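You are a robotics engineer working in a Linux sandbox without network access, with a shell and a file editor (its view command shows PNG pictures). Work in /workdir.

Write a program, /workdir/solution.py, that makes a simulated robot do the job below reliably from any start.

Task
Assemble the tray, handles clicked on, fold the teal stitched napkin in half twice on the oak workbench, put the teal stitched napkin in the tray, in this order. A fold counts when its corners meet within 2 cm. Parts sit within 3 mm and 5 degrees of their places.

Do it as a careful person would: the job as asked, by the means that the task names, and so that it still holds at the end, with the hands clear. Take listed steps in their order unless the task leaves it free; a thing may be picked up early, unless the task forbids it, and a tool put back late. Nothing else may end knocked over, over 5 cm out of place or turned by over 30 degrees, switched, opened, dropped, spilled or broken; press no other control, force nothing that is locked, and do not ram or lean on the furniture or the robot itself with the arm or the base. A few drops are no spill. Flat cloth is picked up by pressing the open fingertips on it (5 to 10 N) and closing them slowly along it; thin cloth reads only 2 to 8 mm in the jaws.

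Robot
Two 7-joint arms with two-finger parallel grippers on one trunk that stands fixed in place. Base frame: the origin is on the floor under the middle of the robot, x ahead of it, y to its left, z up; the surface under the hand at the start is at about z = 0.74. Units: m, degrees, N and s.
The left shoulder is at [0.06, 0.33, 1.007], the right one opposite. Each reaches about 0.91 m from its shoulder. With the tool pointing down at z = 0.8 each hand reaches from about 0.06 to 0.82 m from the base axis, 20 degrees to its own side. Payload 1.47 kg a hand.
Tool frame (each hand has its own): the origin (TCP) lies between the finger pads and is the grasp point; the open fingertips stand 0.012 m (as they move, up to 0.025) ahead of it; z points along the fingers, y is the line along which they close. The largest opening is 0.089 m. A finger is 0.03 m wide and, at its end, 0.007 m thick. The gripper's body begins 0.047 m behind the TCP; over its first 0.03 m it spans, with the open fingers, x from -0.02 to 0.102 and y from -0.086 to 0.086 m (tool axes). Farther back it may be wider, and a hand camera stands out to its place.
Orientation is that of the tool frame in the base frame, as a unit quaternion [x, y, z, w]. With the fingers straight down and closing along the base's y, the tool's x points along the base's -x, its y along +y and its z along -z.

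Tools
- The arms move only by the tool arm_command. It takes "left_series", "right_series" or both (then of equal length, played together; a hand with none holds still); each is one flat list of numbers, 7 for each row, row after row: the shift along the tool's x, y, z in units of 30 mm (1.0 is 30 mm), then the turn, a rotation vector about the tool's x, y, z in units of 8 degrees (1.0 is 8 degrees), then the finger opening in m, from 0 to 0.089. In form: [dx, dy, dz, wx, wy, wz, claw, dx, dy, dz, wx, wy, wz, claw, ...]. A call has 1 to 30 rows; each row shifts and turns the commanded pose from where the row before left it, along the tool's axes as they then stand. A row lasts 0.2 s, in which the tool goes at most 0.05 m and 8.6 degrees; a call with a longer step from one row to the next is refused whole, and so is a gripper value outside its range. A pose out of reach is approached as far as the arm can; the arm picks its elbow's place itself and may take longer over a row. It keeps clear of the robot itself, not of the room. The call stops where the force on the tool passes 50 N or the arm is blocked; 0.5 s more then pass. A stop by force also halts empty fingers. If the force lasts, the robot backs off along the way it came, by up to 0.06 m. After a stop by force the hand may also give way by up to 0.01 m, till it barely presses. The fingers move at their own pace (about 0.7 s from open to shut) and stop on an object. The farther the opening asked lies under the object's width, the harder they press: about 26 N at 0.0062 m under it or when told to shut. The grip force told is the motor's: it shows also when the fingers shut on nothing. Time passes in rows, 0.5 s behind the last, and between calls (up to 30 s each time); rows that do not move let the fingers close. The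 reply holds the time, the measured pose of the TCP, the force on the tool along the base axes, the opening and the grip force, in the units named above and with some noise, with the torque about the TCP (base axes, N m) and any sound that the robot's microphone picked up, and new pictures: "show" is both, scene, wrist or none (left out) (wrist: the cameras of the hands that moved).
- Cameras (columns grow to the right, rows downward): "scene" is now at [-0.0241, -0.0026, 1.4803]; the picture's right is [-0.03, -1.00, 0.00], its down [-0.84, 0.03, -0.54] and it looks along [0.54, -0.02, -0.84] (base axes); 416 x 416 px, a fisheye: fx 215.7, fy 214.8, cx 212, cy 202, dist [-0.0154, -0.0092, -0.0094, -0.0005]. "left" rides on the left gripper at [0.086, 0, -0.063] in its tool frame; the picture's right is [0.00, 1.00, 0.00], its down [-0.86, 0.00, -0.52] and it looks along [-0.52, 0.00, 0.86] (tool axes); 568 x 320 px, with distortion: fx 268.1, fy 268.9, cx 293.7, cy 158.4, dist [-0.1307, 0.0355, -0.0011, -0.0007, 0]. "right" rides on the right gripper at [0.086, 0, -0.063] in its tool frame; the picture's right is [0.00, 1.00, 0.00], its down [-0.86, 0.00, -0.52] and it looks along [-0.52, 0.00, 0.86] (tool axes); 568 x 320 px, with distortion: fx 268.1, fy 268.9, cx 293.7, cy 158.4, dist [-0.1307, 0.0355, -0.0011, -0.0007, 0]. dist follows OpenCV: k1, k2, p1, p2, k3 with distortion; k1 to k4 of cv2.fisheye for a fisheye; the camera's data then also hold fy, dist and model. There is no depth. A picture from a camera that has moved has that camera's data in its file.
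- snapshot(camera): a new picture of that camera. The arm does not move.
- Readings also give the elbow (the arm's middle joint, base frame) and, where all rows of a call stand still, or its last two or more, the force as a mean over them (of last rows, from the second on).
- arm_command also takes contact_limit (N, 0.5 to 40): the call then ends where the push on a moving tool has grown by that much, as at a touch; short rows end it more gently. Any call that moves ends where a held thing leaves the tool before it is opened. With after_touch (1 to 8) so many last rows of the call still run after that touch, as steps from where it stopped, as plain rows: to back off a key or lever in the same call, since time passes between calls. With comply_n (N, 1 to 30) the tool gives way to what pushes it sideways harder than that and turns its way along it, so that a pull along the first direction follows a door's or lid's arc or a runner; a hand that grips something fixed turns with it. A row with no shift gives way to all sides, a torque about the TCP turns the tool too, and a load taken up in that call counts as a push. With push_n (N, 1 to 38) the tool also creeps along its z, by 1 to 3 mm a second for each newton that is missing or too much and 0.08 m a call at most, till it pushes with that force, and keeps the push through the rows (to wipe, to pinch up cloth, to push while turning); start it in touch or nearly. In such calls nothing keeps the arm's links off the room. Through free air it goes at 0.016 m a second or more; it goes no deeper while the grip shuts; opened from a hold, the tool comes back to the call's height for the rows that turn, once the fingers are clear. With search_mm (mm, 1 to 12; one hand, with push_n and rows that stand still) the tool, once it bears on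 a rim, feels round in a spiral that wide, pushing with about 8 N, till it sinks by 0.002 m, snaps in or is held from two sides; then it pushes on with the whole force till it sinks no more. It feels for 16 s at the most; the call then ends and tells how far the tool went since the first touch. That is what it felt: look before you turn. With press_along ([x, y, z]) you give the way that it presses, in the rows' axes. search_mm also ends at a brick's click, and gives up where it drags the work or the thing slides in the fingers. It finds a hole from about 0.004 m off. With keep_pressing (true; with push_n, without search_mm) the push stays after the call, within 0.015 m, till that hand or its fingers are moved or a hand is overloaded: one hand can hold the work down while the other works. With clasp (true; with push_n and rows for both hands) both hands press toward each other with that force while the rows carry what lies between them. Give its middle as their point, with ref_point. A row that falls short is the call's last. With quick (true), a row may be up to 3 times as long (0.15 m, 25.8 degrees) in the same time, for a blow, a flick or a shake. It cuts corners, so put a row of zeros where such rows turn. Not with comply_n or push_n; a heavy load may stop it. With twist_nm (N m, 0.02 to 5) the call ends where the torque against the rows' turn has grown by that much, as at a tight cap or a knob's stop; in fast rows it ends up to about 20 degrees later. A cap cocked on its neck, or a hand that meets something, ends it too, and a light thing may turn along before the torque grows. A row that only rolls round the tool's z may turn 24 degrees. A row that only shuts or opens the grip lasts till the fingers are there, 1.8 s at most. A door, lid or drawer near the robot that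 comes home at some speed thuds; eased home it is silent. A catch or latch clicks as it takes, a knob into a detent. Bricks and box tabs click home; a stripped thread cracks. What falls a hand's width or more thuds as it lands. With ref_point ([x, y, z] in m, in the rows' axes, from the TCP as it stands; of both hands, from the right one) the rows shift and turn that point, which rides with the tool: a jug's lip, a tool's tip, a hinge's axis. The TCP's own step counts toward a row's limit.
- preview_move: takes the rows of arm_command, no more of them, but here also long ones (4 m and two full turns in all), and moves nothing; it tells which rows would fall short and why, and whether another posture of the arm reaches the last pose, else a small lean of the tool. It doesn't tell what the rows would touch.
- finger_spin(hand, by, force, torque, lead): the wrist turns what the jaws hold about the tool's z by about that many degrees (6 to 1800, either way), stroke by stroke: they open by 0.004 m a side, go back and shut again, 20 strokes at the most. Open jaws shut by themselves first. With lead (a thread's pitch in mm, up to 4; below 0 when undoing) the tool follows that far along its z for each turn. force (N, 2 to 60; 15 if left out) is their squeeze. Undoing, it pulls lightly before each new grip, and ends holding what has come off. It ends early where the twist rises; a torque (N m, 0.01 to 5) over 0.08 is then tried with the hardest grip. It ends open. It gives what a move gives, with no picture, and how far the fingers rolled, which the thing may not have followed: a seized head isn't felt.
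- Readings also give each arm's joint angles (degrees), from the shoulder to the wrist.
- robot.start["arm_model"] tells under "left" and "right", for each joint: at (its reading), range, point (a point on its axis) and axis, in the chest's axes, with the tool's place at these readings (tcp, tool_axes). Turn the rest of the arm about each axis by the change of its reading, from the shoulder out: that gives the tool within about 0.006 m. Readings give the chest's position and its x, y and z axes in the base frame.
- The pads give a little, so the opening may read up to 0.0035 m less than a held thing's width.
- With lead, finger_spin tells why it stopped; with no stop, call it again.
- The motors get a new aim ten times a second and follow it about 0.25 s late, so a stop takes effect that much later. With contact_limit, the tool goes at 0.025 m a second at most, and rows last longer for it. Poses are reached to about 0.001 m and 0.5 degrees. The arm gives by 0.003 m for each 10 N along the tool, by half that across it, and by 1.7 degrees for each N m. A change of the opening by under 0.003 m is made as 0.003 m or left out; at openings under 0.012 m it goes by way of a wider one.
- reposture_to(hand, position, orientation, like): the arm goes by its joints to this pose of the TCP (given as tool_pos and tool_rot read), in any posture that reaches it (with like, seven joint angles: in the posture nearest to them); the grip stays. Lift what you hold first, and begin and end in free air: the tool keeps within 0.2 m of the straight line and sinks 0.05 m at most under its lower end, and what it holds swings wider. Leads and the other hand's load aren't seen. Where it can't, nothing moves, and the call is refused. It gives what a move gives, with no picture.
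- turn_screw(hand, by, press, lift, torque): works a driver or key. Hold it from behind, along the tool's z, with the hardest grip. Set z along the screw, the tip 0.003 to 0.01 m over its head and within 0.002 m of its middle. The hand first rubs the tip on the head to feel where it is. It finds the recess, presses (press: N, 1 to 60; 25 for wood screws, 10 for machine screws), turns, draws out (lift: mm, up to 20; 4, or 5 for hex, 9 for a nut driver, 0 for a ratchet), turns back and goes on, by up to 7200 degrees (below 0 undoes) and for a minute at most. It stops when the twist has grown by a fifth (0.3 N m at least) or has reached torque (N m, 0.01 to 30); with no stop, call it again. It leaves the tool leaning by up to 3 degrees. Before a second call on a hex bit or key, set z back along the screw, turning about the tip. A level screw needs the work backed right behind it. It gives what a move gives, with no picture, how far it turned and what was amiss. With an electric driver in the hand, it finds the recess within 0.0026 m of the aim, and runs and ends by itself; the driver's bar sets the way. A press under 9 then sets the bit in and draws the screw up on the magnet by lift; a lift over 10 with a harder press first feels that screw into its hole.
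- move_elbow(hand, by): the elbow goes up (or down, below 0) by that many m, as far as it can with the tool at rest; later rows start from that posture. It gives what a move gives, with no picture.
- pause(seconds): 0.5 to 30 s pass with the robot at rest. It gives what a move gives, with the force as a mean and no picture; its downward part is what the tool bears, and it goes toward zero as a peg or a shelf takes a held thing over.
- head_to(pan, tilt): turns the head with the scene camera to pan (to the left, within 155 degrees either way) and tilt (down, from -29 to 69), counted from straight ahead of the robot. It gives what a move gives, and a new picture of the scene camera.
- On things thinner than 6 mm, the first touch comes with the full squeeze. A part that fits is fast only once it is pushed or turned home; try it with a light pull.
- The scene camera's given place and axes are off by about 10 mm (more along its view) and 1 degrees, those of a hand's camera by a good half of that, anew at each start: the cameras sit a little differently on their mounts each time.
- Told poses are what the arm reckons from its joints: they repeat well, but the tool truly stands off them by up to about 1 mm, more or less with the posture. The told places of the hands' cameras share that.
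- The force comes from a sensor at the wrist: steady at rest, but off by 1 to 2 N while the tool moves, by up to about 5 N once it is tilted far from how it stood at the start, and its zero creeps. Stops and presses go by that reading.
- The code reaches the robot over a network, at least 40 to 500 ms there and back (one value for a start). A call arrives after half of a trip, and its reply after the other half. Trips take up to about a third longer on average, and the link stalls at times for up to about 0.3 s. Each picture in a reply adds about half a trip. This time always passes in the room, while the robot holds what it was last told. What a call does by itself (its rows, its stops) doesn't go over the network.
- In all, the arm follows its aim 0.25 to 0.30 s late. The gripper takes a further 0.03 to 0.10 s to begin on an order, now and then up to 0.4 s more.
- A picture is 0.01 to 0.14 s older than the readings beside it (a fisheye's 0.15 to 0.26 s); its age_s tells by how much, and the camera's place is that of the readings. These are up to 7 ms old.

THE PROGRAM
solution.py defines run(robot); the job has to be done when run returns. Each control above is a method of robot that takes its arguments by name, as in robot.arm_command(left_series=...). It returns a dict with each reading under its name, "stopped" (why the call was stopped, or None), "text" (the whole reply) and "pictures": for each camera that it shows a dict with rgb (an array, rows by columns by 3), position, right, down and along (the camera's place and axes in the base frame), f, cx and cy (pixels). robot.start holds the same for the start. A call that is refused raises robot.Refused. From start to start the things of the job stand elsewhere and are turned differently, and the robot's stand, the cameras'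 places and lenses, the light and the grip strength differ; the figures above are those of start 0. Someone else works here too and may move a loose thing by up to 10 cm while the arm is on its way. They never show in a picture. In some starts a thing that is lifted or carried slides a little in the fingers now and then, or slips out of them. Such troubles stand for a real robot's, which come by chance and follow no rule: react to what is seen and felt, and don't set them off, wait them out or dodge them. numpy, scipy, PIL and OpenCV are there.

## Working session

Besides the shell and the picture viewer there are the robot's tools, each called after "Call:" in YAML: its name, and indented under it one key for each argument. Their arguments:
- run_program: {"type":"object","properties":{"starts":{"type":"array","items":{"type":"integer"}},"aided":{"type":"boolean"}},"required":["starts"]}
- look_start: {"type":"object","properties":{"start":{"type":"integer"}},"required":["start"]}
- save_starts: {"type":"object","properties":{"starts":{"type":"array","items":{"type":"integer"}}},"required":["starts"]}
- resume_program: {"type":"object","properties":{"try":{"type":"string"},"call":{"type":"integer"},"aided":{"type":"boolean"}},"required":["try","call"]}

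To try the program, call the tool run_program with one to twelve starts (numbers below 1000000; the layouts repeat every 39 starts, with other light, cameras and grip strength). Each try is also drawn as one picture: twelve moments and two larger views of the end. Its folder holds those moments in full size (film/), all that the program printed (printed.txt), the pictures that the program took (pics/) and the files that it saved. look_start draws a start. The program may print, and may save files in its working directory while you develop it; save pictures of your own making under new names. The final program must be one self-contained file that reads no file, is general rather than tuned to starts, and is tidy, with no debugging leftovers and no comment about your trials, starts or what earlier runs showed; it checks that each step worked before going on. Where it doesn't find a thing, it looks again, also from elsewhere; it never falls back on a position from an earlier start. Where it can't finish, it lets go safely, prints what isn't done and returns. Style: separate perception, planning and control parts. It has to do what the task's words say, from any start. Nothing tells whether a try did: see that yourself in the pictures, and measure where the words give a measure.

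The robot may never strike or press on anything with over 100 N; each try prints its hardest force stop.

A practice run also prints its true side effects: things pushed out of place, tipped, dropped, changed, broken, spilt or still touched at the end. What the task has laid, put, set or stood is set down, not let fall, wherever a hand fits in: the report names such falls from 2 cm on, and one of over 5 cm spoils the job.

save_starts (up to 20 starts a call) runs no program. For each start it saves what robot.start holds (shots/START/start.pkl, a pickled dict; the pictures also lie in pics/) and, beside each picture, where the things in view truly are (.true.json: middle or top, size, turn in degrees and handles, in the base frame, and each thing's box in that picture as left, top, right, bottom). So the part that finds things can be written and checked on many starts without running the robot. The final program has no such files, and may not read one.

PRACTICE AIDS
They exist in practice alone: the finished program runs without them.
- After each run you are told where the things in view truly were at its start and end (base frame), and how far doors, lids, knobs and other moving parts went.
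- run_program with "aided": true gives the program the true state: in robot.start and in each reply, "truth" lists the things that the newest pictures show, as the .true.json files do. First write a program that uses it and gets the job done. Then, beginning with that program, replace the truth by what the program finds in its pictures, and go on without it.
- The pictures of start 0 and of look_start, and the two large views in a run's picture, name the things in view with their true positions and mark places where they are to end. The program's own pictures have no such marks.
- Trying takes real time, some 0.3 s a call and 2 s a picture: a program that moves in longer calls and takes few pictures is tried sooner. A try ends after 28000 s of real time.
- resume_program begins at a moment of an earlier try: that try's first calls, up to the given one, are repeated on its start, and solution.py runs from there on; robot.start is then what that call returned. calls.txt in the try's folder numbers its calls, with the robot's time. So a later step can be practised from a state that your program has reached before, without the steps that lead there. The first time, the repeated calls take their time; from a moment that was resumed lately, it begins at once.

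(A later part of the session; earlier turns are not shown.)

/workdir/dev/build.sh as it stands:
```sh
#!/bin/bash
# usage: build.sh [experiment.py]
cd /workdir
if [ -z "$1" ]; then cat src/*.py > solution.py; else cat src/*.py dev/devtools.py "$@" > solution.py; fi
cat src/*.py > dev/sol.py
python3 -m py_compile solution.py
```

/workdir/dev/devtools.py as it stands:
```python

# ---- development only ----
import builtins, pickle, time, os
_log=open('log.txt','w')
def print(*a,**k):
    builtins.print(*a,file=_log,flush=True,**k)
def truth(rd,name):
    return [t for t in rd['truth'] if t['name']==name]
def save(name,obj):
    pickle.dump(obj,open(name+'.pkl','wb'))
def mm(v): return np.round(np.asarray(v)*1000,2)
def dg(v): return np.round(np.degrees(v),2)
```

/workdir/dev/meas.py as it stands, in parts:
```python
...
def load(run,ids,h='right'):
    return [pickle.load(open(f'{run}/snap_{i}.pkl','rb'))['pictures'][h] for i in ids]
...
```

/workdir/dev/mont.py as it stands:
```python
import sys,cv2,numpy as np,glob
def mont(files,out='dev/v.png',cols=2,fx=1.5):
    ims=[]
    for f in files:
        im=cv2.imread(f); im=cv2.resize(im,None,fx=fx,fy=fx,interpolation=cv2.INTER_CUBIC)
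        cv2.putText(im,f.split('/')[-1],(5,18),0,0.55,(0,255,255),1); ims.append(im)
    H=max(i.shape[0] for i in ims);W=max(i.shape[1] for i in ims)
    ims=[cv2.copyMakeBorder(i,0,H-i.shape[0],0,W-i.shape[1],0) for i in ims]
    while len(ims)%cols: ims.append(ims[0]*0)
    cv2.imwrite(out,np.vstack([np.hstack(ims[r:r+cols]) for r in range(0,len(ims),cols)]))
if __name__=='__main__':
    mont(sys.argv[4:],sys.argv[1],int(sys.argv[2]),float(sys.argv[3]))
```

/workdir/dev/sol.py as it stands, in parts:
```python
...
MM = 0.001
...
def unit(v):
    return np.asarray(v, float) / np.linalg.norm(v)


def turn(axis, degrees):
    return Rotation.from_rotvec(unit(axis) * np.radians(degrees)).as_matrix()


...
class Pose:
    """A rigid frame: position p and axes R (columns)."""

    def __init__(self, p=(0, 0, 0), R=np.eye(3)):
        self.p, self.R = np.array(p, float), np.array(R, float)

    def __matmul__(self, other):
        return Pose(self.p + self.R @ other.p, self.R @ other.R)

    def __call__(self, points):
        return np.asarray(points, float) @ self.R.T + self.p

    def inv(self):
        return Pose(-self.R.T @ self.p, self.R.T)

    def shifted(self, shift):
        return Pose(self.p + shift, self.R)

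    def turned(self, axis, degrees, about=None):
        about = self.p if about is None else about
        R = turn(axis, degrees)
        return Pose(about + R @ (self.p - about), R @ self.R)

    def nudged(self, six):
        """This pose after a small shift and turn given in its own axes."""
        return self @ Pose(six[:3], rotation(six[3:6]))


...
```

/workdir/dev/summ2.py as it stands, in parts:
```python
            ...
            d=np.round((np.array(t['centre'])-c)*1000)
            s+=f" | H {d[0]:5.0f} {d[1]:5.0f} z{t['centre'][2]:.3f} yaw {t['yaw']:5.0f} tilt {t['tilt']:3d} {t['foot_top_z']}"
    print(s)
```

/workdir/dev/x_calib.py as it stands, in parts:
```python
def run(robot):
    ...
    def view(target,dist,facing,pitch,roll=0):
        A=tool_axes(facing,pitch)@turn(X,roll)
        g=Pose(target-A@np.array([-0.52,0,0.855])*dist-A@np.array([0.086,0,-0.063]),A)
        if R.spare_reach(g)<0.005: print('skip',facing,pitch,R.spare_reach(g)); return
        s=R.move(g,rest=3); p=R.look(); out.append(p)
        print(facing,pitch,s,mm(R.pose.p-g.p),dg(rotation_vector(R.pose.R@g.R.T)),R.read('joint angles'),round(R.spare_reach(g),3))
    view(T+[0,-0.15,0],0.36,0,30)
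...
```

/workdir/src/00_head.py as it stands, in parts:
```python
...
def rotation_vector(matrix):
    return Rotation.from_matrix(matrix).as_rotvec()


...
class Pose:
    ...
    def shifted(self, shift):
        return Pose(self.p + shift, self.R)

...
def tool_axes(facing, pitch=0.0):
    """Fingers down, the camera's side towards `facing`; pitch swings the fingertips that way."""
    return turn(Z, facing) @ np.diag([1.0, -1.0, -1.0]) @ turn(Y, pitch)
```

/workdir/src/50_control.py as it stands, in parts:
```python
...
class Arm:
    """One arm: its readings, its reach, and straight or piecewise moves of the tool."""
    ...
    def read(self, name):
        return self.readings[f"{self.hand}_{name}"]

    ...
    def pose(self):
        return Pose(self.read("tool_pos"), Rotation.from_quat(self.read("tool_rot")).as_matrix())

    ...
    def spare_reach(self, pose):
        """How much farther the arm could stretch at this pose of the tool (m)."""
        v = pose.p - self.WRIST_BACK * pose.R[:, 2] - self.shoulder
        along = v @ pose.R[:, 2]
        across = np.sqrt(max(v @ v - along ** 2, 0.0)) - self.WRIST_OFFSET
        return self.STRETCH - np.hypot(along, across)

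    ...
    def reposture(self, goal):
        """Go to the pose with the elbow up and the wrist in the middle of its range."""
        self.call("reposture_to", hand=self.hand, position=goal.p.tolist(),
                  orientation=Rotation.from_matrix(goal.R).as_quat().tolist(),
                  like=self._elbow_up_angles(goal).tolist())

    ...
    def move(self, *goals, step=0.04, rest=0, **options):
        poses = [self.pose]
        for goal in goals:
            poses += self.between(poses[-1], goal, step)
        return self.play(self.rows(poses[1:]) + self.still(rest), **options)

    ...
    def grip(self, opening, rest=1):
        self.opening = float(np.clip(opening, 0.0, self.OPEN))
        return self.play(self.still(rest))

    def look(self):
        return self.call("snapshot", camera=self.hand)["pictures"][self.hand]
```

View /workdir/dev/v.png

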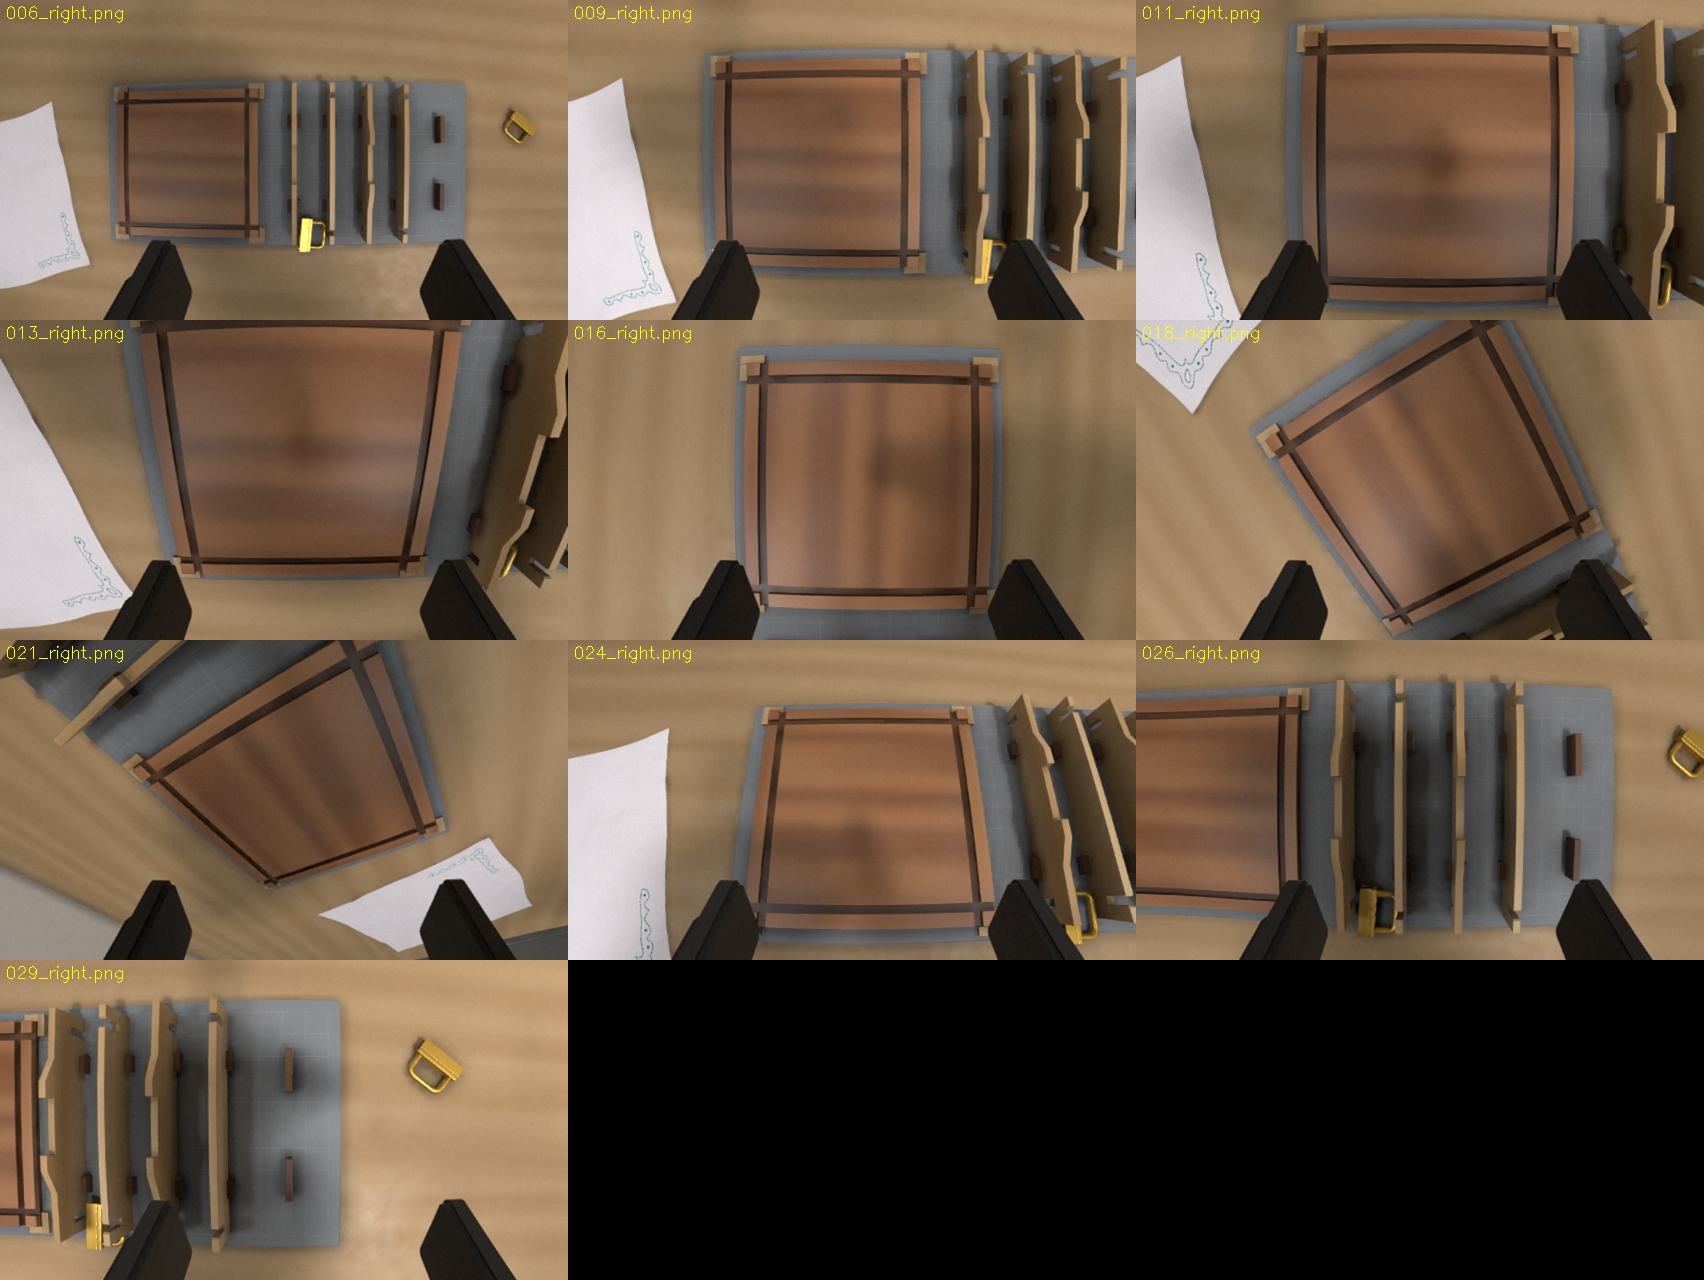

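```bash
cd /workdir && cat > src/20_camera.py <<'E'


# ======================================================================================
# Perception: cameras and edge fitting
# ======================================================================================
class Lens:
    """What is learnt about one camera: its true seat on the mount and its true optics."""

    PRIOR = np.array([6 * MM] * 3 + [0.012] * 3 + [0.01, 2.0, 2.0, 0.01])

    def __init__(self):
        self.error = np.zeros(10)      # shift, turn, focal scale, centre, radial term


class View:
    """One picture, with the mapping between its pixels and the base frame."""

    def __init__(self, picture, lens):
        self.lens, self.data = lens, picture
        u, _, vt = np.linalg.svd(np.array([picture["right"], picture["down"], picture["along"]]).T)
        self.told = Pose(picture["position"], u @ vt)
        self.fisheye = picture.get("model") == "fisheye"
        self.rgb = picture["rgb"].astype(np.float32)
        self.height, self.width = self.rgb.shape[:2]
        self.wood = cv2.GaussianBlur(self.rgb @ np.float32([0.5, 0.5, 0.0]), (0, 0), 0.6)

    def pose(self, error=None):
        return self.told.nudged(self.lens.error if error is None else error)

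    def _to_pixels(self, q, error):
        d = self.data
        k = np.asarray(d["dist"], float)
        x, y = np.moveaxis(q[..., :2] / np.maximum(q[..., 2:], 1e-3), -1, 0)
        r2 = x * x + y * y
        if self.fisheye:
            r = np.sqrt(r2) + 1e-12
            t = np.arctan(r)
            scale = t * (1 + k[0] * t ** 2 + k[1] * t ** 4 + k[2] * t ** 6 + k[3] * t ** 8) / r
            u, v = x * scale, y * scale
        else:
            scale = 1 + (k[0] + error[9]) * r2 + k[1] * r2 ** 2 + k[4] * r2 ** 3
            u = x * scale + 2 * k[2] * x * y + k[3] * (r2 + 2 * x * x)
            v = y * scale + k[2] * (r2 + 2 * y * y) + 2 * k[3] * x * y
        zoom = 1 + error[6]
        return np.stack([u * d["f"] * zoom + d["cx"] + error[7], v * d["fy"] * zoom + d["cy"] + error[8]], -1)

    def project(self, points, error=None):
        error = self.lens.error if error is None else error
        return self._to_pixels(self.pose(error).inv()(points), error)

    def rays(self, pixels):
        """Directions (base frame) in which a hand camera sees these pixels."""
        pixels = np.asarray(pixels, float)
        q = np.ones(pixels.shape[:-1] + (3,))
        q[..., :2] = 0.0
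        for _ in range(12):
            q[..., :2] += (pixels - self._to_pixels(q, self.lens.error)) / self.data["f"]
        return q @ self.pose().R.T

    def on_level(self, pixels, z):
        origin, rays = self.pose().p, self.rays(pixels)
        return origin + rays * ((z - origin[2]) / np.minimum(rays[..., 2:], -1e-3))

    def inside(self, pixels, border=2):
        return ((pixels[..., 0] > border) & (pixels[..., 0] < self.width - 1 - border)
                & (pixels[..., 1] > border) & (pixels[..., 1] < self.height - 1 - border))

    def sample(self, image, pixels):
        return map_coordinates(image, [pixels[..., 1], pixels[..., 0]], order=1, mode="nearest")


class Edges:
    """Points on a part's edges, with each edge's direction and the way off the bright face."""

    def __init__(self, segments, spacing=4 * MM):
        points, along, outward = [], [], []
        for a, b, out in segments:
            a, b = np.array(a) * MM, np.array(b) * MM
            count = max(2, int(round(np.linalg.norm(b - a) / spacing)) + 1)
            points += list(np.linspace(a, b, count))
            along += [unit(b - a)] * count
            outward += [out] * count
        self.points, self.along, self.outward = (np.array(v, float) for v in (points, along, outward))

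    def match(self, view, pose, span, usable=None, least=3.0):
        """Look across each edge for the step down in brightness.

        Gives the matched model points, the picture's normals there and the pixels found.
        """
        world = pose(self.points)
        pixels = view.project(world)
        tangent = view.project(world + 1e-4 * self.along @ pose.R.T) - pixels
        normal = np.c_[-tangent[:, 1], tangent[:, 0]]
        normal /= np.linalg.norm(normal, axis=1, keepdims=True) + 1e-12
        away = view.project(world + 1e-4 * self.outward @ pose.R.T) - pixels
        normal *= np.sign((away * normal).sum(1))[:, None]
        keep = view.inside(pixels, 4) & (True if usable is None else usable(view, world, pixels))
        pixels, normal = pixels[keep], normal[keep]
        offsets = np.arange(-span - 1.0, span + 1.01, 0.25)
        line = pixels[:, None] + offsets[None, :, None] * normal[:, None]
        side = np.c_[normal[:, 1], -normal[:, 0]][:, None]
        profile = sum(view.sample(view.wood, line + k * side) for k in (-1, 0, 1)) / 3
        drop, offsets = profile[:, :-6] - profile[:, 6:], offsets[3:-3]
        best = np.clip(np.argmax(drop * np.exp(-0.35 * (offsets / span) ** 2), axis=1), 1, len(offsets) - 2)
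        rows = np.arange(len(best))
        a, b, c = drop[rows, best - 1], drop[rows, best], drop[rows, best + 1]
        found = offsets[best] + 0.25 * np.clip(0.5 * (a - c) / np.minimum(a - 2 * b + c, -1e-6), -1, 1)
        good = (b > least) & (np.abs(found) < span)
        return self.points[keep][good], normal[good], (pixels + found[:, None] * normal)[good]


def edge_misfit(view, pose, match, error=None):
    points, normal, pixels = match
    return ((view.project(pose(points), error) - pixels) * normal).sum(1)


def softened(residuals, scale):
    """Residuals whose squares grow slowly beyond `scale`, so that false matches count little."""
    return np.sign(residuals) * scale * np.sqrt(np.log1p((residuals / scale) ** 2))


def hidden_by(boxes, eye, points):
    """Which points cannot be seen from the eye; boxes are (pose, half size) pairs."""
    hidden = np.zeros(len(points), bool)
    for pose, half in boxes:
        to_box = pose.inv()
        start = to_box(eye)
        step = to_box(points) - start
        step[np.abs(step) < 1e-9] = 1e-9
        t1, t2 = (-half - start) / step, (half - start) / step
        enter, leave = np.minimum(t1, t2).max(1), np.maximum(t1, t2).min(1)
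        hidden |= (enter < leave) & (enter > 0) & (enter < 0.985)
    return hidden
E
cat > dev/t_calib.py <<'E'
import sys,pickle,time; sys.path.insert(0,'dev')
from sol import *
np.set_printoptions(linewidth=200,suppress=True,precision=2)
CAM=Pose([0.086,0,-0.063],np.array([[0,1,0],[-0.8549,0,-0.5188],[-0.5188,0,0.8549]]).T)
def groove_edges(g=3.35,c=83):
    S=[]
    for s in(-1,1):
        for e in(-1,1):
            S.append(((-76,s*c+e*g,14),(76,s*c+e*g,14),(0,-e,0)))
            S.append(((s*c+e*g,-76,14),(s*c+e*g,76,14),(-e,0,0)))
    return S
G=Edges(groove_edges())
def usable(view,world,px):
    tool=view.told@CAM.inv()
    boxes=[(tool@Pose([0,s*0.060,-0.018]),np.array([0.019,0.019,0.034])) for s in(-1,1)]
    boxes.append((Pose(T+[0,-0.145,0.027]),np.array([.098,.003,.021])))
    return ~hidden_by(boxes,view.pose().p,world)
for run in sys.argv[1:]:
    d=pickle.load(open(run+'/views.pkl','rb')); T=d['T']-[0,0,0.014]
    lens=Lens(); V=[View(p,lens) for p in d['pics'][:-2]]
    for mode in('rigid6','rigid10','free'):
        n=len(V); x=np.zeros(14+6*n); lens.error[:]=0
        B=lambda x:Pose(T+x[10:13],turn(Z,np.degrees(x[13])))
        t0=time.time()
        for span in(12,6,3,2,1.5):
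            M=[G.match(v,B(x).nudged(x[14+6*i:20+6*i]),span,usable) for i,v in enumerate(V)]
            pri=np.r_[Lens.PRIOR,[.02,.02,.01,.1],np.tile([3e-4]*3+[1e-3]*3,n)]
            if mode=='rigid6': pri[6:10]*=1e-3
            if mode!='free' or span>5: pri[14:]*=1e-3
            def f(y):
                x=y*pri
                return np.concatenate([softened(edge_misfit(v,B(x).nudged(x[14+6*i:20+6*i]),m,x[:10]),span/4)/0.5 for i,(v,m) in enumerate(zip(V,M))]+[y])
            r=least_squares(f,np.clip(x/pri,-5,5),max_nfev=8); x=r.x*pri; lens.error=x[:10].copy()
        res=[edge_misfit(v,B(x).nudged(x[14+6*i:20+6*i]),m) for i,(v,m) in enumerate(zip(V,M))]
        print(run,mode,'t',x[:3]*1000,'r',np.degrees(x[3:6]),'f%',round(x[6]*100,2),x[7:9],round(x[9],4),'board',x[10:13]*1000,round(np.degrees(x[13]),2),'res',np.array([np.median(np.abs(q)) for q in res]),round(time.time()-t0,1))
    print(np.c_[x[14:].reshape(-1,6)[:,:3]*1000,np.degrees(x[14:].reshape(-1,6)[:,3:])].T)
    print('mean out px',np.array([np.median(q) for q in res]),[len(q) for q in res])
    pickle.dump(lens.error,open(run+'/lens.pkl','wb'))
E
dev/build.sh dev/x_calib.py; python3 dev/t_calib.py runs/008_start{0,9,22,24}
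```

```text
runs/008_start0 rigid6 t [ 1.93  4.41 -0.42] r [-0.44  0.03 -0.08] f% 0.0 [ 0. -0.] -0.0 board [ 0.62  1.95 -1.04] 0.07 res [0.16 0.18 0.4  0.13 0.24 0.14 0.22 0.32 0.19 0.47] 3.2
runs/008_start0 rigid10 t [ 2.11  4.22 -0.96] r [-0.29 -0.03 -0.03] f% 0.3 [-0.09 -0.93] -0.0004 board [ 0.62  1.96 -1.1 ] 0.02 res [0.17 0.2  0.36 0.14 0.24 0.14 0.24 0.3  0.19 0.48] 3.6
runs/008_start0 free t [ 1.87  4.64 -0.92] r [-0.31 -0.07 -0.08] f% 0.2 [-0.6  -0.38] 0.0024 board [ 0.56  1.93 -1.02] 0.07 res [0.13 0.14 0.13 0.13 0.18 0.14 0.06 0.09 0.11 0.11] 3.3
[[-0.12  0.05 -0.24 -0.13  0.37  0.12  0.09  0.02 -0.35  0.19]
 [-0.35  0.12  0.43 -0.09 -0.08  0.08 -0.4  -0.41  0.1   0.62]
 [-0.06  0.28 -0.04 -0.2  -0.16  0.12  0.03 -0.17  0.07  0.14]
 [-0.02 -0.01  0.    0.    0.    0.    0.02  0.    0.    0.  ]
 [ 0.01 -0.    0.01 -0.04  0.01 -0.   -0.04 -0.02 -0.01  0.  ]
 [ 0.    0.01  0.05 -0.   -0.01 -0.02 -0.09 -0.02  0.04  0.05]]
mean out px [0.07 0.12 0.11 0.09 0.18 0.14 0.03 0.09 0.06 0.07] [252, 272, 254, 253, 284, 299, 312, 312, 312, 282]
runs/008_start9 rigid6 t [ 2.99 -6.88  0.11] r [ 0.33 -0.43 -0.23] f% 0.0 [ 0. -0.] 0.0 board [-0.16  0.57 -0.79] -0.07 res [0.18 0.18 0.15 0.18 0.15 0.16 0.18 0.12 0.26 0.2 ] 2.7
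runs/008_start9 rigid10 t [ 3.46 -6.96 -0.81] r [ 0.22 -0.33 -0.19] f% 0.52 [1.01 0.44] -0.0024 board [-0.14  0.56 -0.94] -0.12 res [0.16 0.17 0.13 0.14 0.15 0.17 0.2  0.13 0.27 0.17] 2.8
runs/008_start9 free t [ 3.   -6.86 -0.44] r [ 0.3  -0.42 -0.23] f% 0.24 [0.05 0.15] 0.0014 board [-0.18  0.5  -0.8 ] -0.07 res [0.14 0.14 0.15 0.12 0.13 0.11 0.08 0.09 0.12 0.1 ] 3.2
[[ 0.07  0.09  0.05 -0.09 -0.02  0.08 -0.24  0.05  0.17 -0.15]
 [-0.19 -0.19  0.02  0.16 -0.11  0.18  0.13  0.15  0.   -0.16]
 [-0.02  0.02 -0.09 -0.14  0.08 -0.21 -0.05  0.05  0.36  0.  ]
 [-0.01 -0.01  0.01  0.02  0.02  0.03  0.03  0.04  0.04  0.01]
 [ 0.    0.01  0.02 -0.01  0.01 -0.    0.   -0.02 -0.   -0.  ]
 [ 0.01 -0.01 -0.02  0.    0.01 -0.   -0.    0.02  0.   -0.02]]
mean out px [ 0.11  0.09  0.13  0.1   0.09  0.1  -0.02  0.02 -0.02  0.03] [258, 271, 251, 296, 278, 298, 302, 294, 291, 277]
runs/008_start22 rigid6 t [ 0.91  2.37 -1.03] r [-1.01 -0.43  0.1 ] f% 0.0 [ 0. -0.] -0.0 board [ 0.51  0.   -2.52] 0.1 res [0.32 0.17 0.19 0.27 0.35 0.13 0.11 0.12 0.27 0.41] 3.2
runs/008_start22 rigid10 t [ 1.31  2.18 -1.34] r [-0.84 -0.1   0.14] f% 0.21 [ 2.11 -1.06] -0.0021 board [ 0.51  0.   -2.54] 0.06 res [0.19 0.13 0.16 0.18 0.35 0.16 0.13 0.15 0.29 0.39] 3.1
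runs/008_start22 free t [ 0.2   2.73 -1.34] r [-0.78 -0.32  0.13] f% 0.01 [-0.19 -0.84] 0.003 board [ 0.48 -0.09 -2.3 ] 0.1 res [0.15 0.11 0.12 0.16 0.13 0.09 0.06 0.08 0.13 0.11] 3.4
[[ 0.5  -0.   -0.26 -0.21 -0.09  0.03  0.05  0.    0.33 -0.36]
 [-0.68 -0.09  0.19  0.31  0.43  0.22  0.02  0.12 -0.21 -0.32]
 [-0.02  0.16 -0.05 -0.27  0.15  0.04  0.09 -0.03  0.26 -0.35]
 [-0.01 -0.01  0.    0.02  0.02  0.01 -0.    0.03 -0.   -0.01]
 [ 0.01  0.    0.01 -0.02  0.01 -0.    0.   -0.02 -0.02  0.04]
 [-0.03 -0.01  0.02  0.01  0.01  0.01  0.   -0.   -0.02  0.02]]
mean out px [ 0.13  0.1   0.11  0.15  0.12  0.08 -0.    0.07  0.03  0.07] [252, 273, 255, 261, 283, 302, 312, 312, 312, 287]
runs/008_start24 rigid6 t [-4.25 -3.74 16.13] r [ 0.28 -0.24 -0.01] f% 0.0 [ 0. -0.] 0.0 board [-0.5  -0.52 -1.21] 0.06 res [0.18 0.16 0.2  0.17 0.11 0.17 0.13 0.09] 2.1
runs/008_start24 rigid10 t [-3.83 -3.88 15.26] r [ 0.25 -0.16  0.  ] f% 0.51 [ 0.96 -0.04] -0.002 board [-0.48 -0.52 -1.32] 0.05 res [0.11 0.11 0.15 0.17 0.12 0.18 0.12 0.11] 2.1
runs/008_start24 free t [-4.31 -3.84 15.46] r [ 0.3  -0.2   0.06] f% 0.21 [ 0.15 -0.34] 0.0023 board [-0.58 -0.6  -1.06] -0.01 res [0.15 0.13 0.09 0.14 0.1  0.09 0.11 0.07] 2.3
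[[-0.12  0.11 -0.08 -0.07 -0.01  0.2  -0.01 -0.03]
 [-0.29 -0.05  0.24  0.01 -0.05  0.1  -0.11  0.15]
 [-0.07  0.12 -0.17 -0.13  0.12 -0.17  0.23  0.07]
 [ 0.01 -0.01  0.02  0.04 -0.    0.02  0.04  0.03]
 [ 0.01  0.   -0.01 -0.02 -0.02 -0.01  0.   -0.01]
 [-0.02  0.02 -0.01  0.01  0.03 -0.    0.01 -0.03]]
mean out px [-0.09  0.11  0.05  0.06  0.08  0.06 -0.02  0.04] [270, 286, 284, 273, 307, 312, 312, 308]
```

```bash
cd /workdir && cat > src/10_kit.py <<'E'


# ======================================================================================
# The kit and the gripper, as measured (mm in the edge lists, m elsewhere)
# ======================================================================================
# Kit frame: origin under the tray's middle at bench level, z up, the rack towards -y.
BOARD_TOP, GROOVE_FLOOR, BASE_TOP = 6 * MM, 10 * MM, 14 * MM
BASE_HALF, WALL_AT = 98 * MM, 83 * MM
BOARD_X, BOARD_Y = (-110 * MM, 110 * MM), (-385 * MM, 115 * MM)
RACK = [("notched", -145 * MM), ("plain", -191 * MM), ("notched", -237 * MM), ("plain", -283 * MM)]
# Side frame: origin in the middle of the lower edge, x along the side, z up.
SIDE_THICKNESS, SIDE_HEIGHT, HUMP_HEIGHT = 6 * MM, 34 * MM, 42 * MM
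# The hand camera in the tool frame.
CAMERA_SEAT = Pose([0.086, 0.0, -0.063], np.array([[0, 1, 0], [-0.8549, 0, -0.5188], [-0.5188, 0, 0.8549]]).T)


def fingertip_depth(opening):
    """How far the fingertips stand ahead of the TCP: they swing forward as they close."""
    return np.sqrt(0.055 ** 2 - (opening / 2 - 0.009) ** 2) - 0.030
E
cat > dev/x_side1.py <<'E'
def groove_edges(g=3.25,c=83):
    S=[]
    for s in(-1,1):
        for e in(-1,1):
            S.append(((-76,s*c+e*g,14),(76,s*c+e*g,14),(0,-e,0)))
            S.append(((s*c+e*g,-76,14),(s*c+e*g,76,14),(-e,0,0)))
    return S
G=Edges(groove_edges())
def calibrate(R,T):
    lens=Lens(); V=[]
    def view(target,dist,facing,pitch):
        A=tool_axes(facing,pitch)
        g=Pose(target-A@np.array([-0.52,0,0.855])*dist-A@np.array([0.086,0,-0.063]),A)
        if R.spare_reach(g)<0.005: return
        R.move(g,rest=3); V.append(View(R.look(),lens))
    view(T+[0,0,0],0.26,0,20); view(T,0.21,80,25); view(T,0.23,-110,-10); view(T,0.20,0,5)
    def usable(view,world,px):
        tool=view.told@CAMERA_SEAT.inv()
        boxes=[(tool@Pose([0,s*0.060,-0.018]),np.array([0.019,0.019,0.034])) for s in(-1,1)]
        boxes.append((Pose(T+[0,-0.145,0.027]),np.array([.098,.003,.021])))
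        return ~hidden_by(boxes,view.pose().p,world)
    x=np.zeros(10); pri=np.r_[Lens.PRIOR[:6],.02,.02,.01,.1]
    B=lambda x:Pose(T+x[6:9],turn(Z,np.degrees(x[9])))
    for span in(12,6,3,2,1.5):
        M=[G.match(v,B(x),span,usable) for v in V]
        f=lambda y:np.concatenate([softened(edge_misfit(v,B(y*pri),m,np.r_[(y*pri)[:6],0,0,0,0]),span/4)/0.5 for v,m in zip(V,M)]+[y])
        r=least_squares(f,x/pri,max_nfev=8); x=r.x*pri; lens.error[:6]=x[:6]
    print('calib',mm(x[:3]),dg(x[3:6]),mm(x[6:9]),dg(x[9]))
    return lens,B(x)
def run(robot):
    rd=dict(robot.start); R=Arm(robot,'right',rd); L=Arm(robot,'left',rd)
    T=np.array(truth(rd,'tray')[0]['top'])-[0,0,0.014]
    L.reposture(Pose([0.40,0.50,1.0],tool_axes(25)))
    R.reposture(Pose([0.45,-0.25,1.0],tool_axes(0)))
    lens,K=calibrate(R,T); save('cal',(lens.error,K.p,K.R))
    def sides(): return [(t['centre'],t['yaw'],t['tilt'],t['foot_top_z']) for t in rd['truth'] if 'side' in t['name']]
    def snap(n): 
        p=R.look(); save(n,p); print(n,sides(),R.read('tool_pos'),R.read('force'),R.width)
    def go(g,**k):
        s=R.move(g,**k); print('  go',s,mm(R.pose.p-g.p),dg(rotation_vector(R.pose.R@g.R.T)),R.read('force'),R.read('ft_torque'),R.read('joint angles'),[l for l in R.heard.split('\n') if 'sound' in l or 'heard' in l])
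    for k,(iy,pitch,s,dest) in enumerate([(1,15,-0.01,Pose([0.083,0,0.010],turn(Z,90))),(3,0,-0.0,Pose([-0.083,0,0.010],turn(Z,90))),(0,20,-0.01,Pose([0,0.083,0.010])),(2,0,-0.0,Pose([0,-0.083,0.010]))]):
        S=K@Pose([0,RACK[iy][1],0.006]); A=tool_axes(0,pitch)
        depth=fingertip_depth(0.006)*np.cos(np.radians(pitch))+0.015*np.sin(np.radians(pitch))
        grasp=Pose([s,0,0.014+depth],A)
        R.opening=0.026
        go((S@grasp).shifted(Z*0.05),rest=2); snap(f'a{k}')
        go(S@grasp,rest=1); R.grip(0.0,2); print(R.heard if k==0 else '')
        go((S@grasp).shifted(Z*0.06),rest=2); snap(f'b{k}')
        D=K@dest@grasp
        go(D.shifted(Z*0.06)); h=0.010 if k<2 else 0.038
        go(D.shifted(Z*h),rest=3); snap(f'c{k}')
        go(D.shifted(-Z*0.002),step=0.003,contact_limit=6); print(R.heard if k==0 else ''); snap(f'd{k}')
        R.grip(0.026,1); go(D.shifted(Z*0.07),rest=2); snap(f'e{k}')
E
dev/build.sh dev/x_side1.py
```

```text
(no output)
```

Call:
run_program:
  starts: [0]
  aided: true

```text
start 0: the program ran to its end; ended at 96 s after 67 calls; force stops 0; side effects: none; picture: runs/009_start0/film.png
truly, at the start (base frame, m): notched tray side middle [0.588, -0.17, 0.767], turned 0.0 degrees; plain tray side middle [0.588, -0.216, 0.763], turned 0.0 degrees; notched tray side middle [0.588, -0.262, 0.767], turned 0.0 degrees; plain tray side middle [0.588, -0.308, 0.763], turned 0.0 degrees; brass handle middle [0.738, -0.337, 0.744], turned -130.0 degrees; brass handle middle [0.463, -0.348, 0.748], turned -152.0 degrees; teal stitched napkin middle [0.542, 0.271, 0.741], its own corners [[0.634, 0.118, 0.741], [0.694, 0.354, 0.742], [0.456, 0.418, 0.741], [0.395, 0.182, 0.743]], 100% lying open; oak workbench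 top [0.598, -0.34, 0.74], turned -90.0 degrees; tray top [0.588, -0.025, 0.754], turned -90.0 degrees; tray parts board middle [0.588, -0.16, 0.751], turned -90.0 degrees; napkin tray middle [0.588, -0.025, 0.75], turned -90.0 degrees
truly, at the end (base frame, m): notched tray side middle [0.588, 0.059, 0.771], turned 0.0 degrees; plain tray side middle [0.671, -0.025, 0.767], turned 90.0 degrees; notched tray side middle [0.589, -0.143, 0.767], turned 0.0 degrees; plain tray side middle [0.505, -0.025, 0.767], turned 90.0 degrees; brass handle middle [0.738, -0.337, 0.744], turned -130.0 degrees; brass handle middle [0.463, -0.347, 0.748], turned -151.0 degrees; teal stitched napkin middle [0.542, 0.271, 0.741], its own corners [[0.634, 0.118, 0.741], [0.694, 0.354, 0.742], [0.456, 0.418, 0.741], [0.395, 0.182, 0.743]], 100% lying open; oak workbench top [0.598, -0.34, 0.74], turned -90.0 degrees; tray top [0.588, -0.025, 0.754], turned -90.0 degrees; tray parts board middle [0.588, -0.159, 0.751], turned -90.0 degrees; napkin tray middle [0.588, -0.025, 0.75], turned -90.0 degrees
```

```bash
cd /workdir; d=$(ls -d runs/*/ | tail -1); cat ${d}log.txt | grep -v '^left\|^chest\|^head' | sed 's/np.float64//g' | cut -c1-260; F=(${d}pics/*right.png); python3 dev/mont.py dev/v.png 3 1 ${F[5]} ${F[7]} ${F[9]} ${F[10]} ${F[12]} ${F[14]} ${F[15]} ${F[17]} ${F[19]} ${F[20]} ${F[22]} ${F[24]}
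```

```text
calib [ 1.04  4.83 -0.86] [-0.41  0.2  -0.15] [ 0.26  2.03 -0.52] 0.18
  go None [ 0.13  0.3  -0.69] [ 0.05 -0.51  0.29] [0.0, 0.0, -0.1] [0.01, -0.01, 0.0] [5.0, 14.5, 7.9, 127.7, -13.0, 23.3, 23.3] []
a0 [([0.588, -0.17, 0.767], 0.0, 0, [0.746, 0.788]), ([0.588, -0.216, 0.763], 0.0, 0, [0.746, 0.78]), ([0.588, -0.262, 0.767], 0.0, 0, [0.746, 0.788]), ([0.588, -0.308, 0.763], 0.0, 0, [0.746, 0.78])] [0.579, -0.2137, 0.8365] [0.0, 0.0, -0.1] 0.0255
  go None [-0.17  0.5  -0.49] [-0.    0.18 -0.18] [-0.2, 0.1, 0.1] [0.0, -0.02, 0.0] [4.9, 21.4, 7.3, 127.4, -18.4, 17.6, 28.2] []
clock: 31.9
right_tool_pos: [0.5787, -0.2139, 0.7866]
right_tool_rot: [0.992, 0.0, 0.129, 0.0]
right_force: [0.0, -1.0, 0.1]
right_mean force: [-0.07, -0.62, 0.05]
right_ft_torque: [-0.04, -0.03, 0.04]
right_grip_width: 0.0061
right_finger_force: 25.6
right_joint angles: [4.9, 21.4, 7.2, 127.5, -18.5, 17.6, 28.2]
right_elbow: [0.2138, -0.31, 1.2611]
right joints allow a turn about the tool's z of: [210.0, -230.0]
  go None [ 0.33 -0.1   0.71] [0.07 0.05 0.17] [0.1, 0.3, -0.3] [-0.03, 0.01, -0.01] [2.1, 13.3, 10.9, 126.9, -12.8, 25.9, 22.8] []
b0 [([0.588, -0.17, 0.767], 0.0, 0, [0.746, 0.788]), ([0.589, -0.215, 0.824], 0.0, 0, [0.807, 0.841]), ([0.588, -0.262, 0.767], 0.0, 0, [0.746, 0.788]), ([0.588, -0.308, 0.763], 0.0, 0, [0.746, 0.78])] [0.5792, -0.2141, 0.8479] [0.1, 0.3, -0.3] 0.0061
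  go None [-0.5  -0.09 -0.09] [ 0.11 -0.04  0.14] [0.1, 0.3, -0.1] [-0.04, 0.01, 0.01] [-0.5, 49.0, 33.9, 74.8, -13.2, 56.2, -61.4] []
  go None [0.4  0.21 0.41] [ 0.03 -0.1  -0.03] [-0.2, 0.2, -0.2] [-0.03, -0.03, -0.01] [0.2, 52.9, 32.3, 76.3, -14.4, 50.9, -61.6] []
c0 [([0.588, -0.17, 0.767], 0.0, 0, [0.746, 0.788]), ([0.671, -0.023, 0.775], 90.0, 0, [0.758, 0.792]), ([0.588, -0.262, 0.767], 0.0, 0, [0.746, 0.788]), ([0.588, -0.308, 0.763], 0.0, 0, [0.746, 0.78])] [0.6717, -0.0325, 0.8016] [-0.2, 0.2, -0.2] 0.0061
  go stopped in row 5 (right hand): the force on the tool changed by as much as was asked; the commanded pose now lies on the row's line, as far along as the tool got [ 0.6  -0.09  4.41] [ 0.03 -0.1  -0.03] [0.0, 0.1, 0.6] [0.0, -0.03, 0.0] [0.3, 53.7, 32.1, 7
clock: 40.6
right_tool_pos: [0.6719, -0.0328, 0.7936]
right_tool_rot: [0.7, 0.702, 0.093, -0.092]
right_force: [0.0, 0.1, 0.6]
right_ft_torque: [0.0, -0.03, 0.0]
right_grip_width: 0.0061
right_finger_force: 25.2
right_joint angles: [0.3, 53.7, 32.1, 76.4, -14.6, 50.1, -61.7]
right_elbow: [0.3221, -0.301, 1.1452]
right joints allow a turn about the tool's z of: [260.0, -130.0]
stopped in row 5 (right hand): the force on the tool changed by as much as was asked; the commanded pose now lies on the row's line, as far along as the tool got
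d0 [([0.588, -0.17, 0.767], 0.0, 0, [0.746, 0.788]), ([0.672, -0.023, 0.767], 90.0, 0, [0.75, 0.784]), ([0.588, -0.262, 0.767], 0.0, 0, [0.746, 0.788]), ([0.588, -0.308, 0.763], 0.0, 0, [0.746, 0.78])] [0.6719, -0.0328, 0.7936] [0.0, 0.1, 0.6] 0.0061
  go None [-0.1  -0.49  0.61] [ 0.27  0.32 -0.14] [-0.3, 0.1, 0.2] [-0.01, -0.05, -0.02] [-0.5, 48.4, 33.9, 73.9, -12.3, 57.8, -61.6] []
e0 [([0.588, -0.17, 0.767], 0.0, 0, [0.746, 0.788]), ([0.672, -0.023, 0.767], 90.0, 0, [0.75, 0.784]), ([0.588, -0.262, 0.767], 0.0, 0, [0.746, 0.788]), ([0.588, -0.308, 0.763], 0.0, 0, [0.746, 0.78])] [0.6712, -0.0332, 0.8618] [-0.3, 0.1, 0.2] 0.0261
  go None [ 0.13  0.37 -0.05] [ 0.23 -0.23  0.05] [0.1, 0.2, 0.0] [-0.02, 0.02, 0.01] [-7.4, 21.0, 10.6, 113.3, -5.0, 46.0, 5.9] []
a1 [([0.588, -0.17, 0.767], 0.0, 0, [0.746, 0.788]), ([0.672, -0.023, 0.767], 90.0, 0, [0.75, 0.784]), ([0.588, -0.262, 0.767], 0.0, 0, [0.746, 0.788]), ([0.588, -0.308, 0.763], 0.0, 0, [0.746, 0.78])] [0.5893, -0.3056, 0.8341] [0.1, 0.2, 0.0] 0.0261
  go None [-0.47 -0.23 -0.85] [-0.34  0.34  0.05] [-0.1, 0.1, 0.0] [-0.01, -0.02, 0.01] [-6.3, 26.7, 9.4, 114.2, -7.0, 39.9, 7.3] []

  go None [-0.17 -0.53 -0.05] [ 0.23 -0.11  0.05] [-0.2, 0.2, -0.1] [-0.02, -0.04, -0.01] [-7.3, 20.0, 10.5, 112.8, -4.5, 47.4, 5.5] []
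b1 [([0.588, -0.17, 0.767], 0.0, 0, [0.746, 0.788]), ([0.672, -0.023, 0.767], 90.0, 0, [0.75, 0.784]), ([0.588, -0.262, 0.767], 0.0, 0, [0.746, 0.788]), ([0.589, -0.307, 0.823], 0.0, 0, [0.806, 0.841])] [0.589, -0.3065, 0.8441] [-0.2, 0.2, -0.1] 0.0061
  go None [ 1.24 -0.06 -1.15] [-0.32 -0.   -0.02] [0.0, -0.3, -0.1] [0.04, 0.0, 0.0] [4.8, 25.4, 33.1, 108.7, -17.9, 51.1, -43.5] []
  go None [-1.16  0.74  0.05] [ 0.24  0.08 -0.02] [-0.1, -0.1, -0.2] [0.02, -0.02, 0.0] [6.3, 30.1, 30.8, 110.9, -21.1, 44.5, -41.3] []
c1 [([0.588, -0.17, 0.767], 0.0, 0, [0.746, 0.788]), ([0.672, -0.023, 0.767], 90.0, 0, [0.75, 0.784]), ([0.588, -0.262, 0.767], 0.0, 0, [0.746, 0.788]), ([0.504, -0.023, 0.778], 90.0, 1, [0.76, 0.796])] [0.5041, -0.0225, 0.7982] [-0.1, -0.1, -0.2] 0.0061
  go None [0.14 0.54 1.45] [-0.32 -0.16 -0.02] [-2.3, 0.0, 1.3] [-0.04, 0.05, -0.01] [7.3, 31.4, 29.7, 110.6, -22.5, 43.7, -40.3] []

d1 [([0.588, -0.17, 0.767], 0.0, 0, [0.746, 0.788]), ([0.672, -0.023, 0.767], 90.0, 0, [0.75, 0.784]), ([0.588, -0.262, 0.767], 0.0, 0, [0.746, 0.788]), ([0.505, -0.023, 0.767], 90.0, 0, [0.75, 0.784])] [0.5054, -0.0227, 0.7876] [-2.3, 0.0, 1.3] 0.0061
  go None [-0.06 -0.06 -0.25] [ 0.   -0.16 -0.1 ] [-0.3, 0.0, 0.0] [0.01, -0.05, 0.0] [4.4, 23.9, 33.4, 108.9, -16.6, 51.8, -44.1] []
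e1 [([0.588, -0.17, 0.767], 0.0, 0, [0.746, 0.788]), ([0.672, -0.023, 0.767], 90.0, 0, [0.75, 0.784]), ([0.588, -0.262, 0.767], 0.0, 0, [0.746, 0.788]), ([0.505, -0.023, 0.767], 90.0, 0, [0.75, 0.784])] [0.5052, -0.0233, 0.8579] [-0.3, 0.0, 0.0] 0.0261
  go None [-0.03 -0.3  -0.09] [-0.33  0.19  0.34] [-0.2, 0.0, 0.1] [0.01, -0.02, 0.0] [9.6, 15.3, 7.9, 127.7, -23.6, 19.7, 37.3] []
a2 [([0.588, -0.17, 0.767], 0.0, 0, [0.746, 0.788]), ([0.672, -0.023, 0.767], 90.0, 0, [0.75, 0.784]), ([0.588, -0.262, 0.767], 0.0, 0, [0.746, 0.788]), ([0.505, -0.023, 0.767], 90.0, 0, [0.75, 0.784])] [0.5787, -0.1683, 0.8377] [-0.2, 0.0, 0.1] 0.0261
  go None [0.37 0.8  0.31] [ 0.11  0.08 -0.16] [-0.1, 0.1, 0.2] [-0.01, -0.02, -0.01] [13.5, 22.3, 2.6, 127.6, -30.1, 12.4, 44.2] []

  go None [-0.53 -0.1  -0.09] [ 0.11 -0.04 -0.16] [0.0, 0.0, -0.4] [0.01, -0.01, 0.0] [9.3, 13.9, 8.3, 127.8, -22.3, 20.6, 36.8] []
b2 [([0.587, -0.169, 0.827], 0.0, 0, [0.806, 0.848]), ([0.672, -0.023, 0.767], 90.0, 0, [0.75, 0.784]), ([0.588, -0.262, 0.767], 0.0, 0, [0.746, 0.788]), ([0.505, -0.023, 0.767], 90.0, 0, [0.75, 0.784])] [0.5782, -0.1681, 0.8477] [0.0, 0.0, -0.4] 0.0061
  go None [-0.3  -0.1   0.81] [0.17 0.08 0.2 ] [0.1, 0.0, -0.4] [0.01, 0.0, 0.0] [31.8, 32.1, 9.3, 97.7, -28.5, 38.1, 59.4] []
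  go None [ 0.2  -0.2  -0.59] [-0.09 -0.04 -0.32] [-0.1, -0.1, -0.2] [0.03, 0.0, 0.0] [31.2, 34.5, 9.9, 97.7, -31.5, 36.3, 62.5] []
c2 [([0.588, 0.059, 0.808], 0.0, 0, [0.787, 0.829]), ([0.672, -0.023, 0.767], 90.0, 0, [0.75, 0.784]), ([0.588, -0.262, 0.767], 0.0, 0, [0.746, 0.788]), ([0.505, -0.023, 0.767], 90.0, 0, [0.75, 0.784])] [0.5782, 0.0598, 0.8292] [-0.1, -0.1, -0.2] 0.0061
  go None [ 0.1  -0.1   2.11] [-0.06 -0.15  0.16] [-0.4, -0.7, 3.0] [0.0, 0.06, -0.03] [32.3, 38.3, 8.0, 98.1, -33.7, 32.1, 64.5] []

d2 [([0.588, 0.059, 0.771], 0.0, 0, [0.75, 0.792]), ([0.671, -0.025, 0.767], 90.0, 0, [0.75, 0.784]), ([0.588, -0.262, 0.767], 0.0, 0, [0.746, 0.788]), ([0.505, -0.025, 0.767], 90.0, 0, [0.75, 0.784])] [0.5781, 0.0599, 0.7919] [-0.4, -0.7, 3.0] 0.0061
  go None [-0.1  -0.1  -0.39] [0.05 0.08 0.18] [0.1, -0.2, 0.2] [0.04, 0.02, 0.01] [30.5, 31.4, 11.0, 97.2, -29.0, 39.6, 59.4] []
e2 [([0.588, 0.059, 0.771], 0.0, 0, [0.75, 0.792]), ([0.671, -0.025, 0.767], 90.0, 0, [0.75, 0.784]), ([0.588, -0.262, 0.767], 0.0, 0, [0.746, 0.788]), ([0.505, -0.025, 0.767], 90.0, 0, [0.75, 0.784])] [0.5779, 0.0599, 0.8614] [0.1, -0.2, 0.2] 0.0261
  go None [-0.82  0.27 -0.05] [-0.11 -0.    0.05] [0.1, -0.1, 0.2] [0.02, 0.02, 0.0] [-3.9, 21.8, 12.4, 112.2, -6.5, 46.7, 11.9] []
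a3 [([0.588, 0.059, 0.771], 0.0, 0, [0.75, 0.792]), ([0.671, -0.025, 0.767], 90.0, 0, [0.75, 0.784]), ([0.588, -0.262, 0.767], 0.0, 0, [0.746, 0.788]), ([0.505, -0.025, 0.767], 90.0, 0, [0.75, 0.784])] [0.5882, -0.2597, 0.8341] [0.1, -0.1, 0.2] 0.0261
  go None [-0.22  0.07 -0.45] [-0.11  0.11  0.05] [0.1, 0.0, 0.2] [0.01, 0.0, 0.0] [-3.1, 27.4, 11.2, 113.2, -8.2, 40.2, 13.1] []

  go None [ 0.28 -0.03 -0.05] [ 0.23 -0.11 -0.07] [0.1, -0.1, 0.0] [0.02, 0.01, -0.01] [-4.1, 20.9, 12.5, 111.7, -5.5, 47.8, 11.1] []
b3 [([0.588, 0.059, 0.771], 0.0, 0, [0.75, 0.792]), ([0.671, -0.025, 0.767], 90.0, 0, [0.75, 0.784]), ([0.588, -0.261, 0.826], 0.0, 0, [0.805, 0.847]), ([0.505, -0.025, 0.767], 90.0, 0, [0.75, 0.784])] [0.5893, -0.26, 0.8441] [0.1, -0.1, 0.0] 0.0061
  go stopped in row 4 (right hand): the held thing left the tool; the commanded pose is now the measured one [-0.13  0.67 -0.35] [ 0.11 -0.11 -0.07] [-0.2, 0.1, 0.3] [0.0, -0.02, 0.0] [8.3, 28.2, 17.1, 100.7, -10.0, 52.5, 29.5] []
  go None [-0.13 -0.03  0.05] [ 0.11 -0.11 -0.07] [-0.1, 0.1, 0.1] [0.0, -0.02, 0.0] [8.5, 30.0, 16.5, 101.7, -10.6, 49.7, 29.8] []
c3 [([0.588, 0.059, 0.771], 0.0, 0, [0.75, 0.792]), ([0.671, -0.025, 0.767], 90.0, 0, [0.75, 0.784]), ([0.589, -0.143, 0.767], 0.0, 0, [0.746, 0.788]), ([0.505, -0.025, 0.767], 90.0, 0, [0.75, 0.784])] [0.5884, -0.106, 0.8262] [-0.1, 0.1, 0.1] 0.0
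  go None [-0.23 -0.13 -1.05] [ 0.11 -0.11 -0.07] [-0.1, 0.2, 0.4] [-0.01, -0.01, 0.0] [9.4, 34.1, 15.3, 102.7, -12.0, 44.7, 30.7] []

d3 [([0.588, 0.059, 0.771], 0.0, 0, [0.75, 0.792]), ([0.671, -0.025, 0.767], 90.0, 0, [0.75, 0.784]), ([0.589, -0.143, 0.767], 0.0, 0, [0.746, 0.788]), ([0.505, -0.025, 0.767], 90.0, 0, [0.75, 0.784])] [0.5883, -0.1061, 0.7851] [-0.1, 0.2, 0.4] 0.0
  go None [ 0.37 -0.53  0.95] [ 0.23  0.11 -0.07] [0.1, -0.1, 0.1] [0.02, 0.02, 0.0] [8.4, 27.3, 16.8, 100.0, -9.1, 54.2, 28.7] []
e3 [([0.588, 0.059, 0.771], 0.0, 0, [0.75, 0.792]), ([0.671, -0.025, 0.767], 90.0, 0, [0.75, 0.784]), ([0.589, -0.143, 0.767], 0.0, 0, [0.746, 0.788]), ([0.505, -0.025, 0.767], 90.0, 0, [0.75, 0.784])] [0.5889, -0.1065, 0.8591] [0.1, -0.1, 0.1] 0.0261
```

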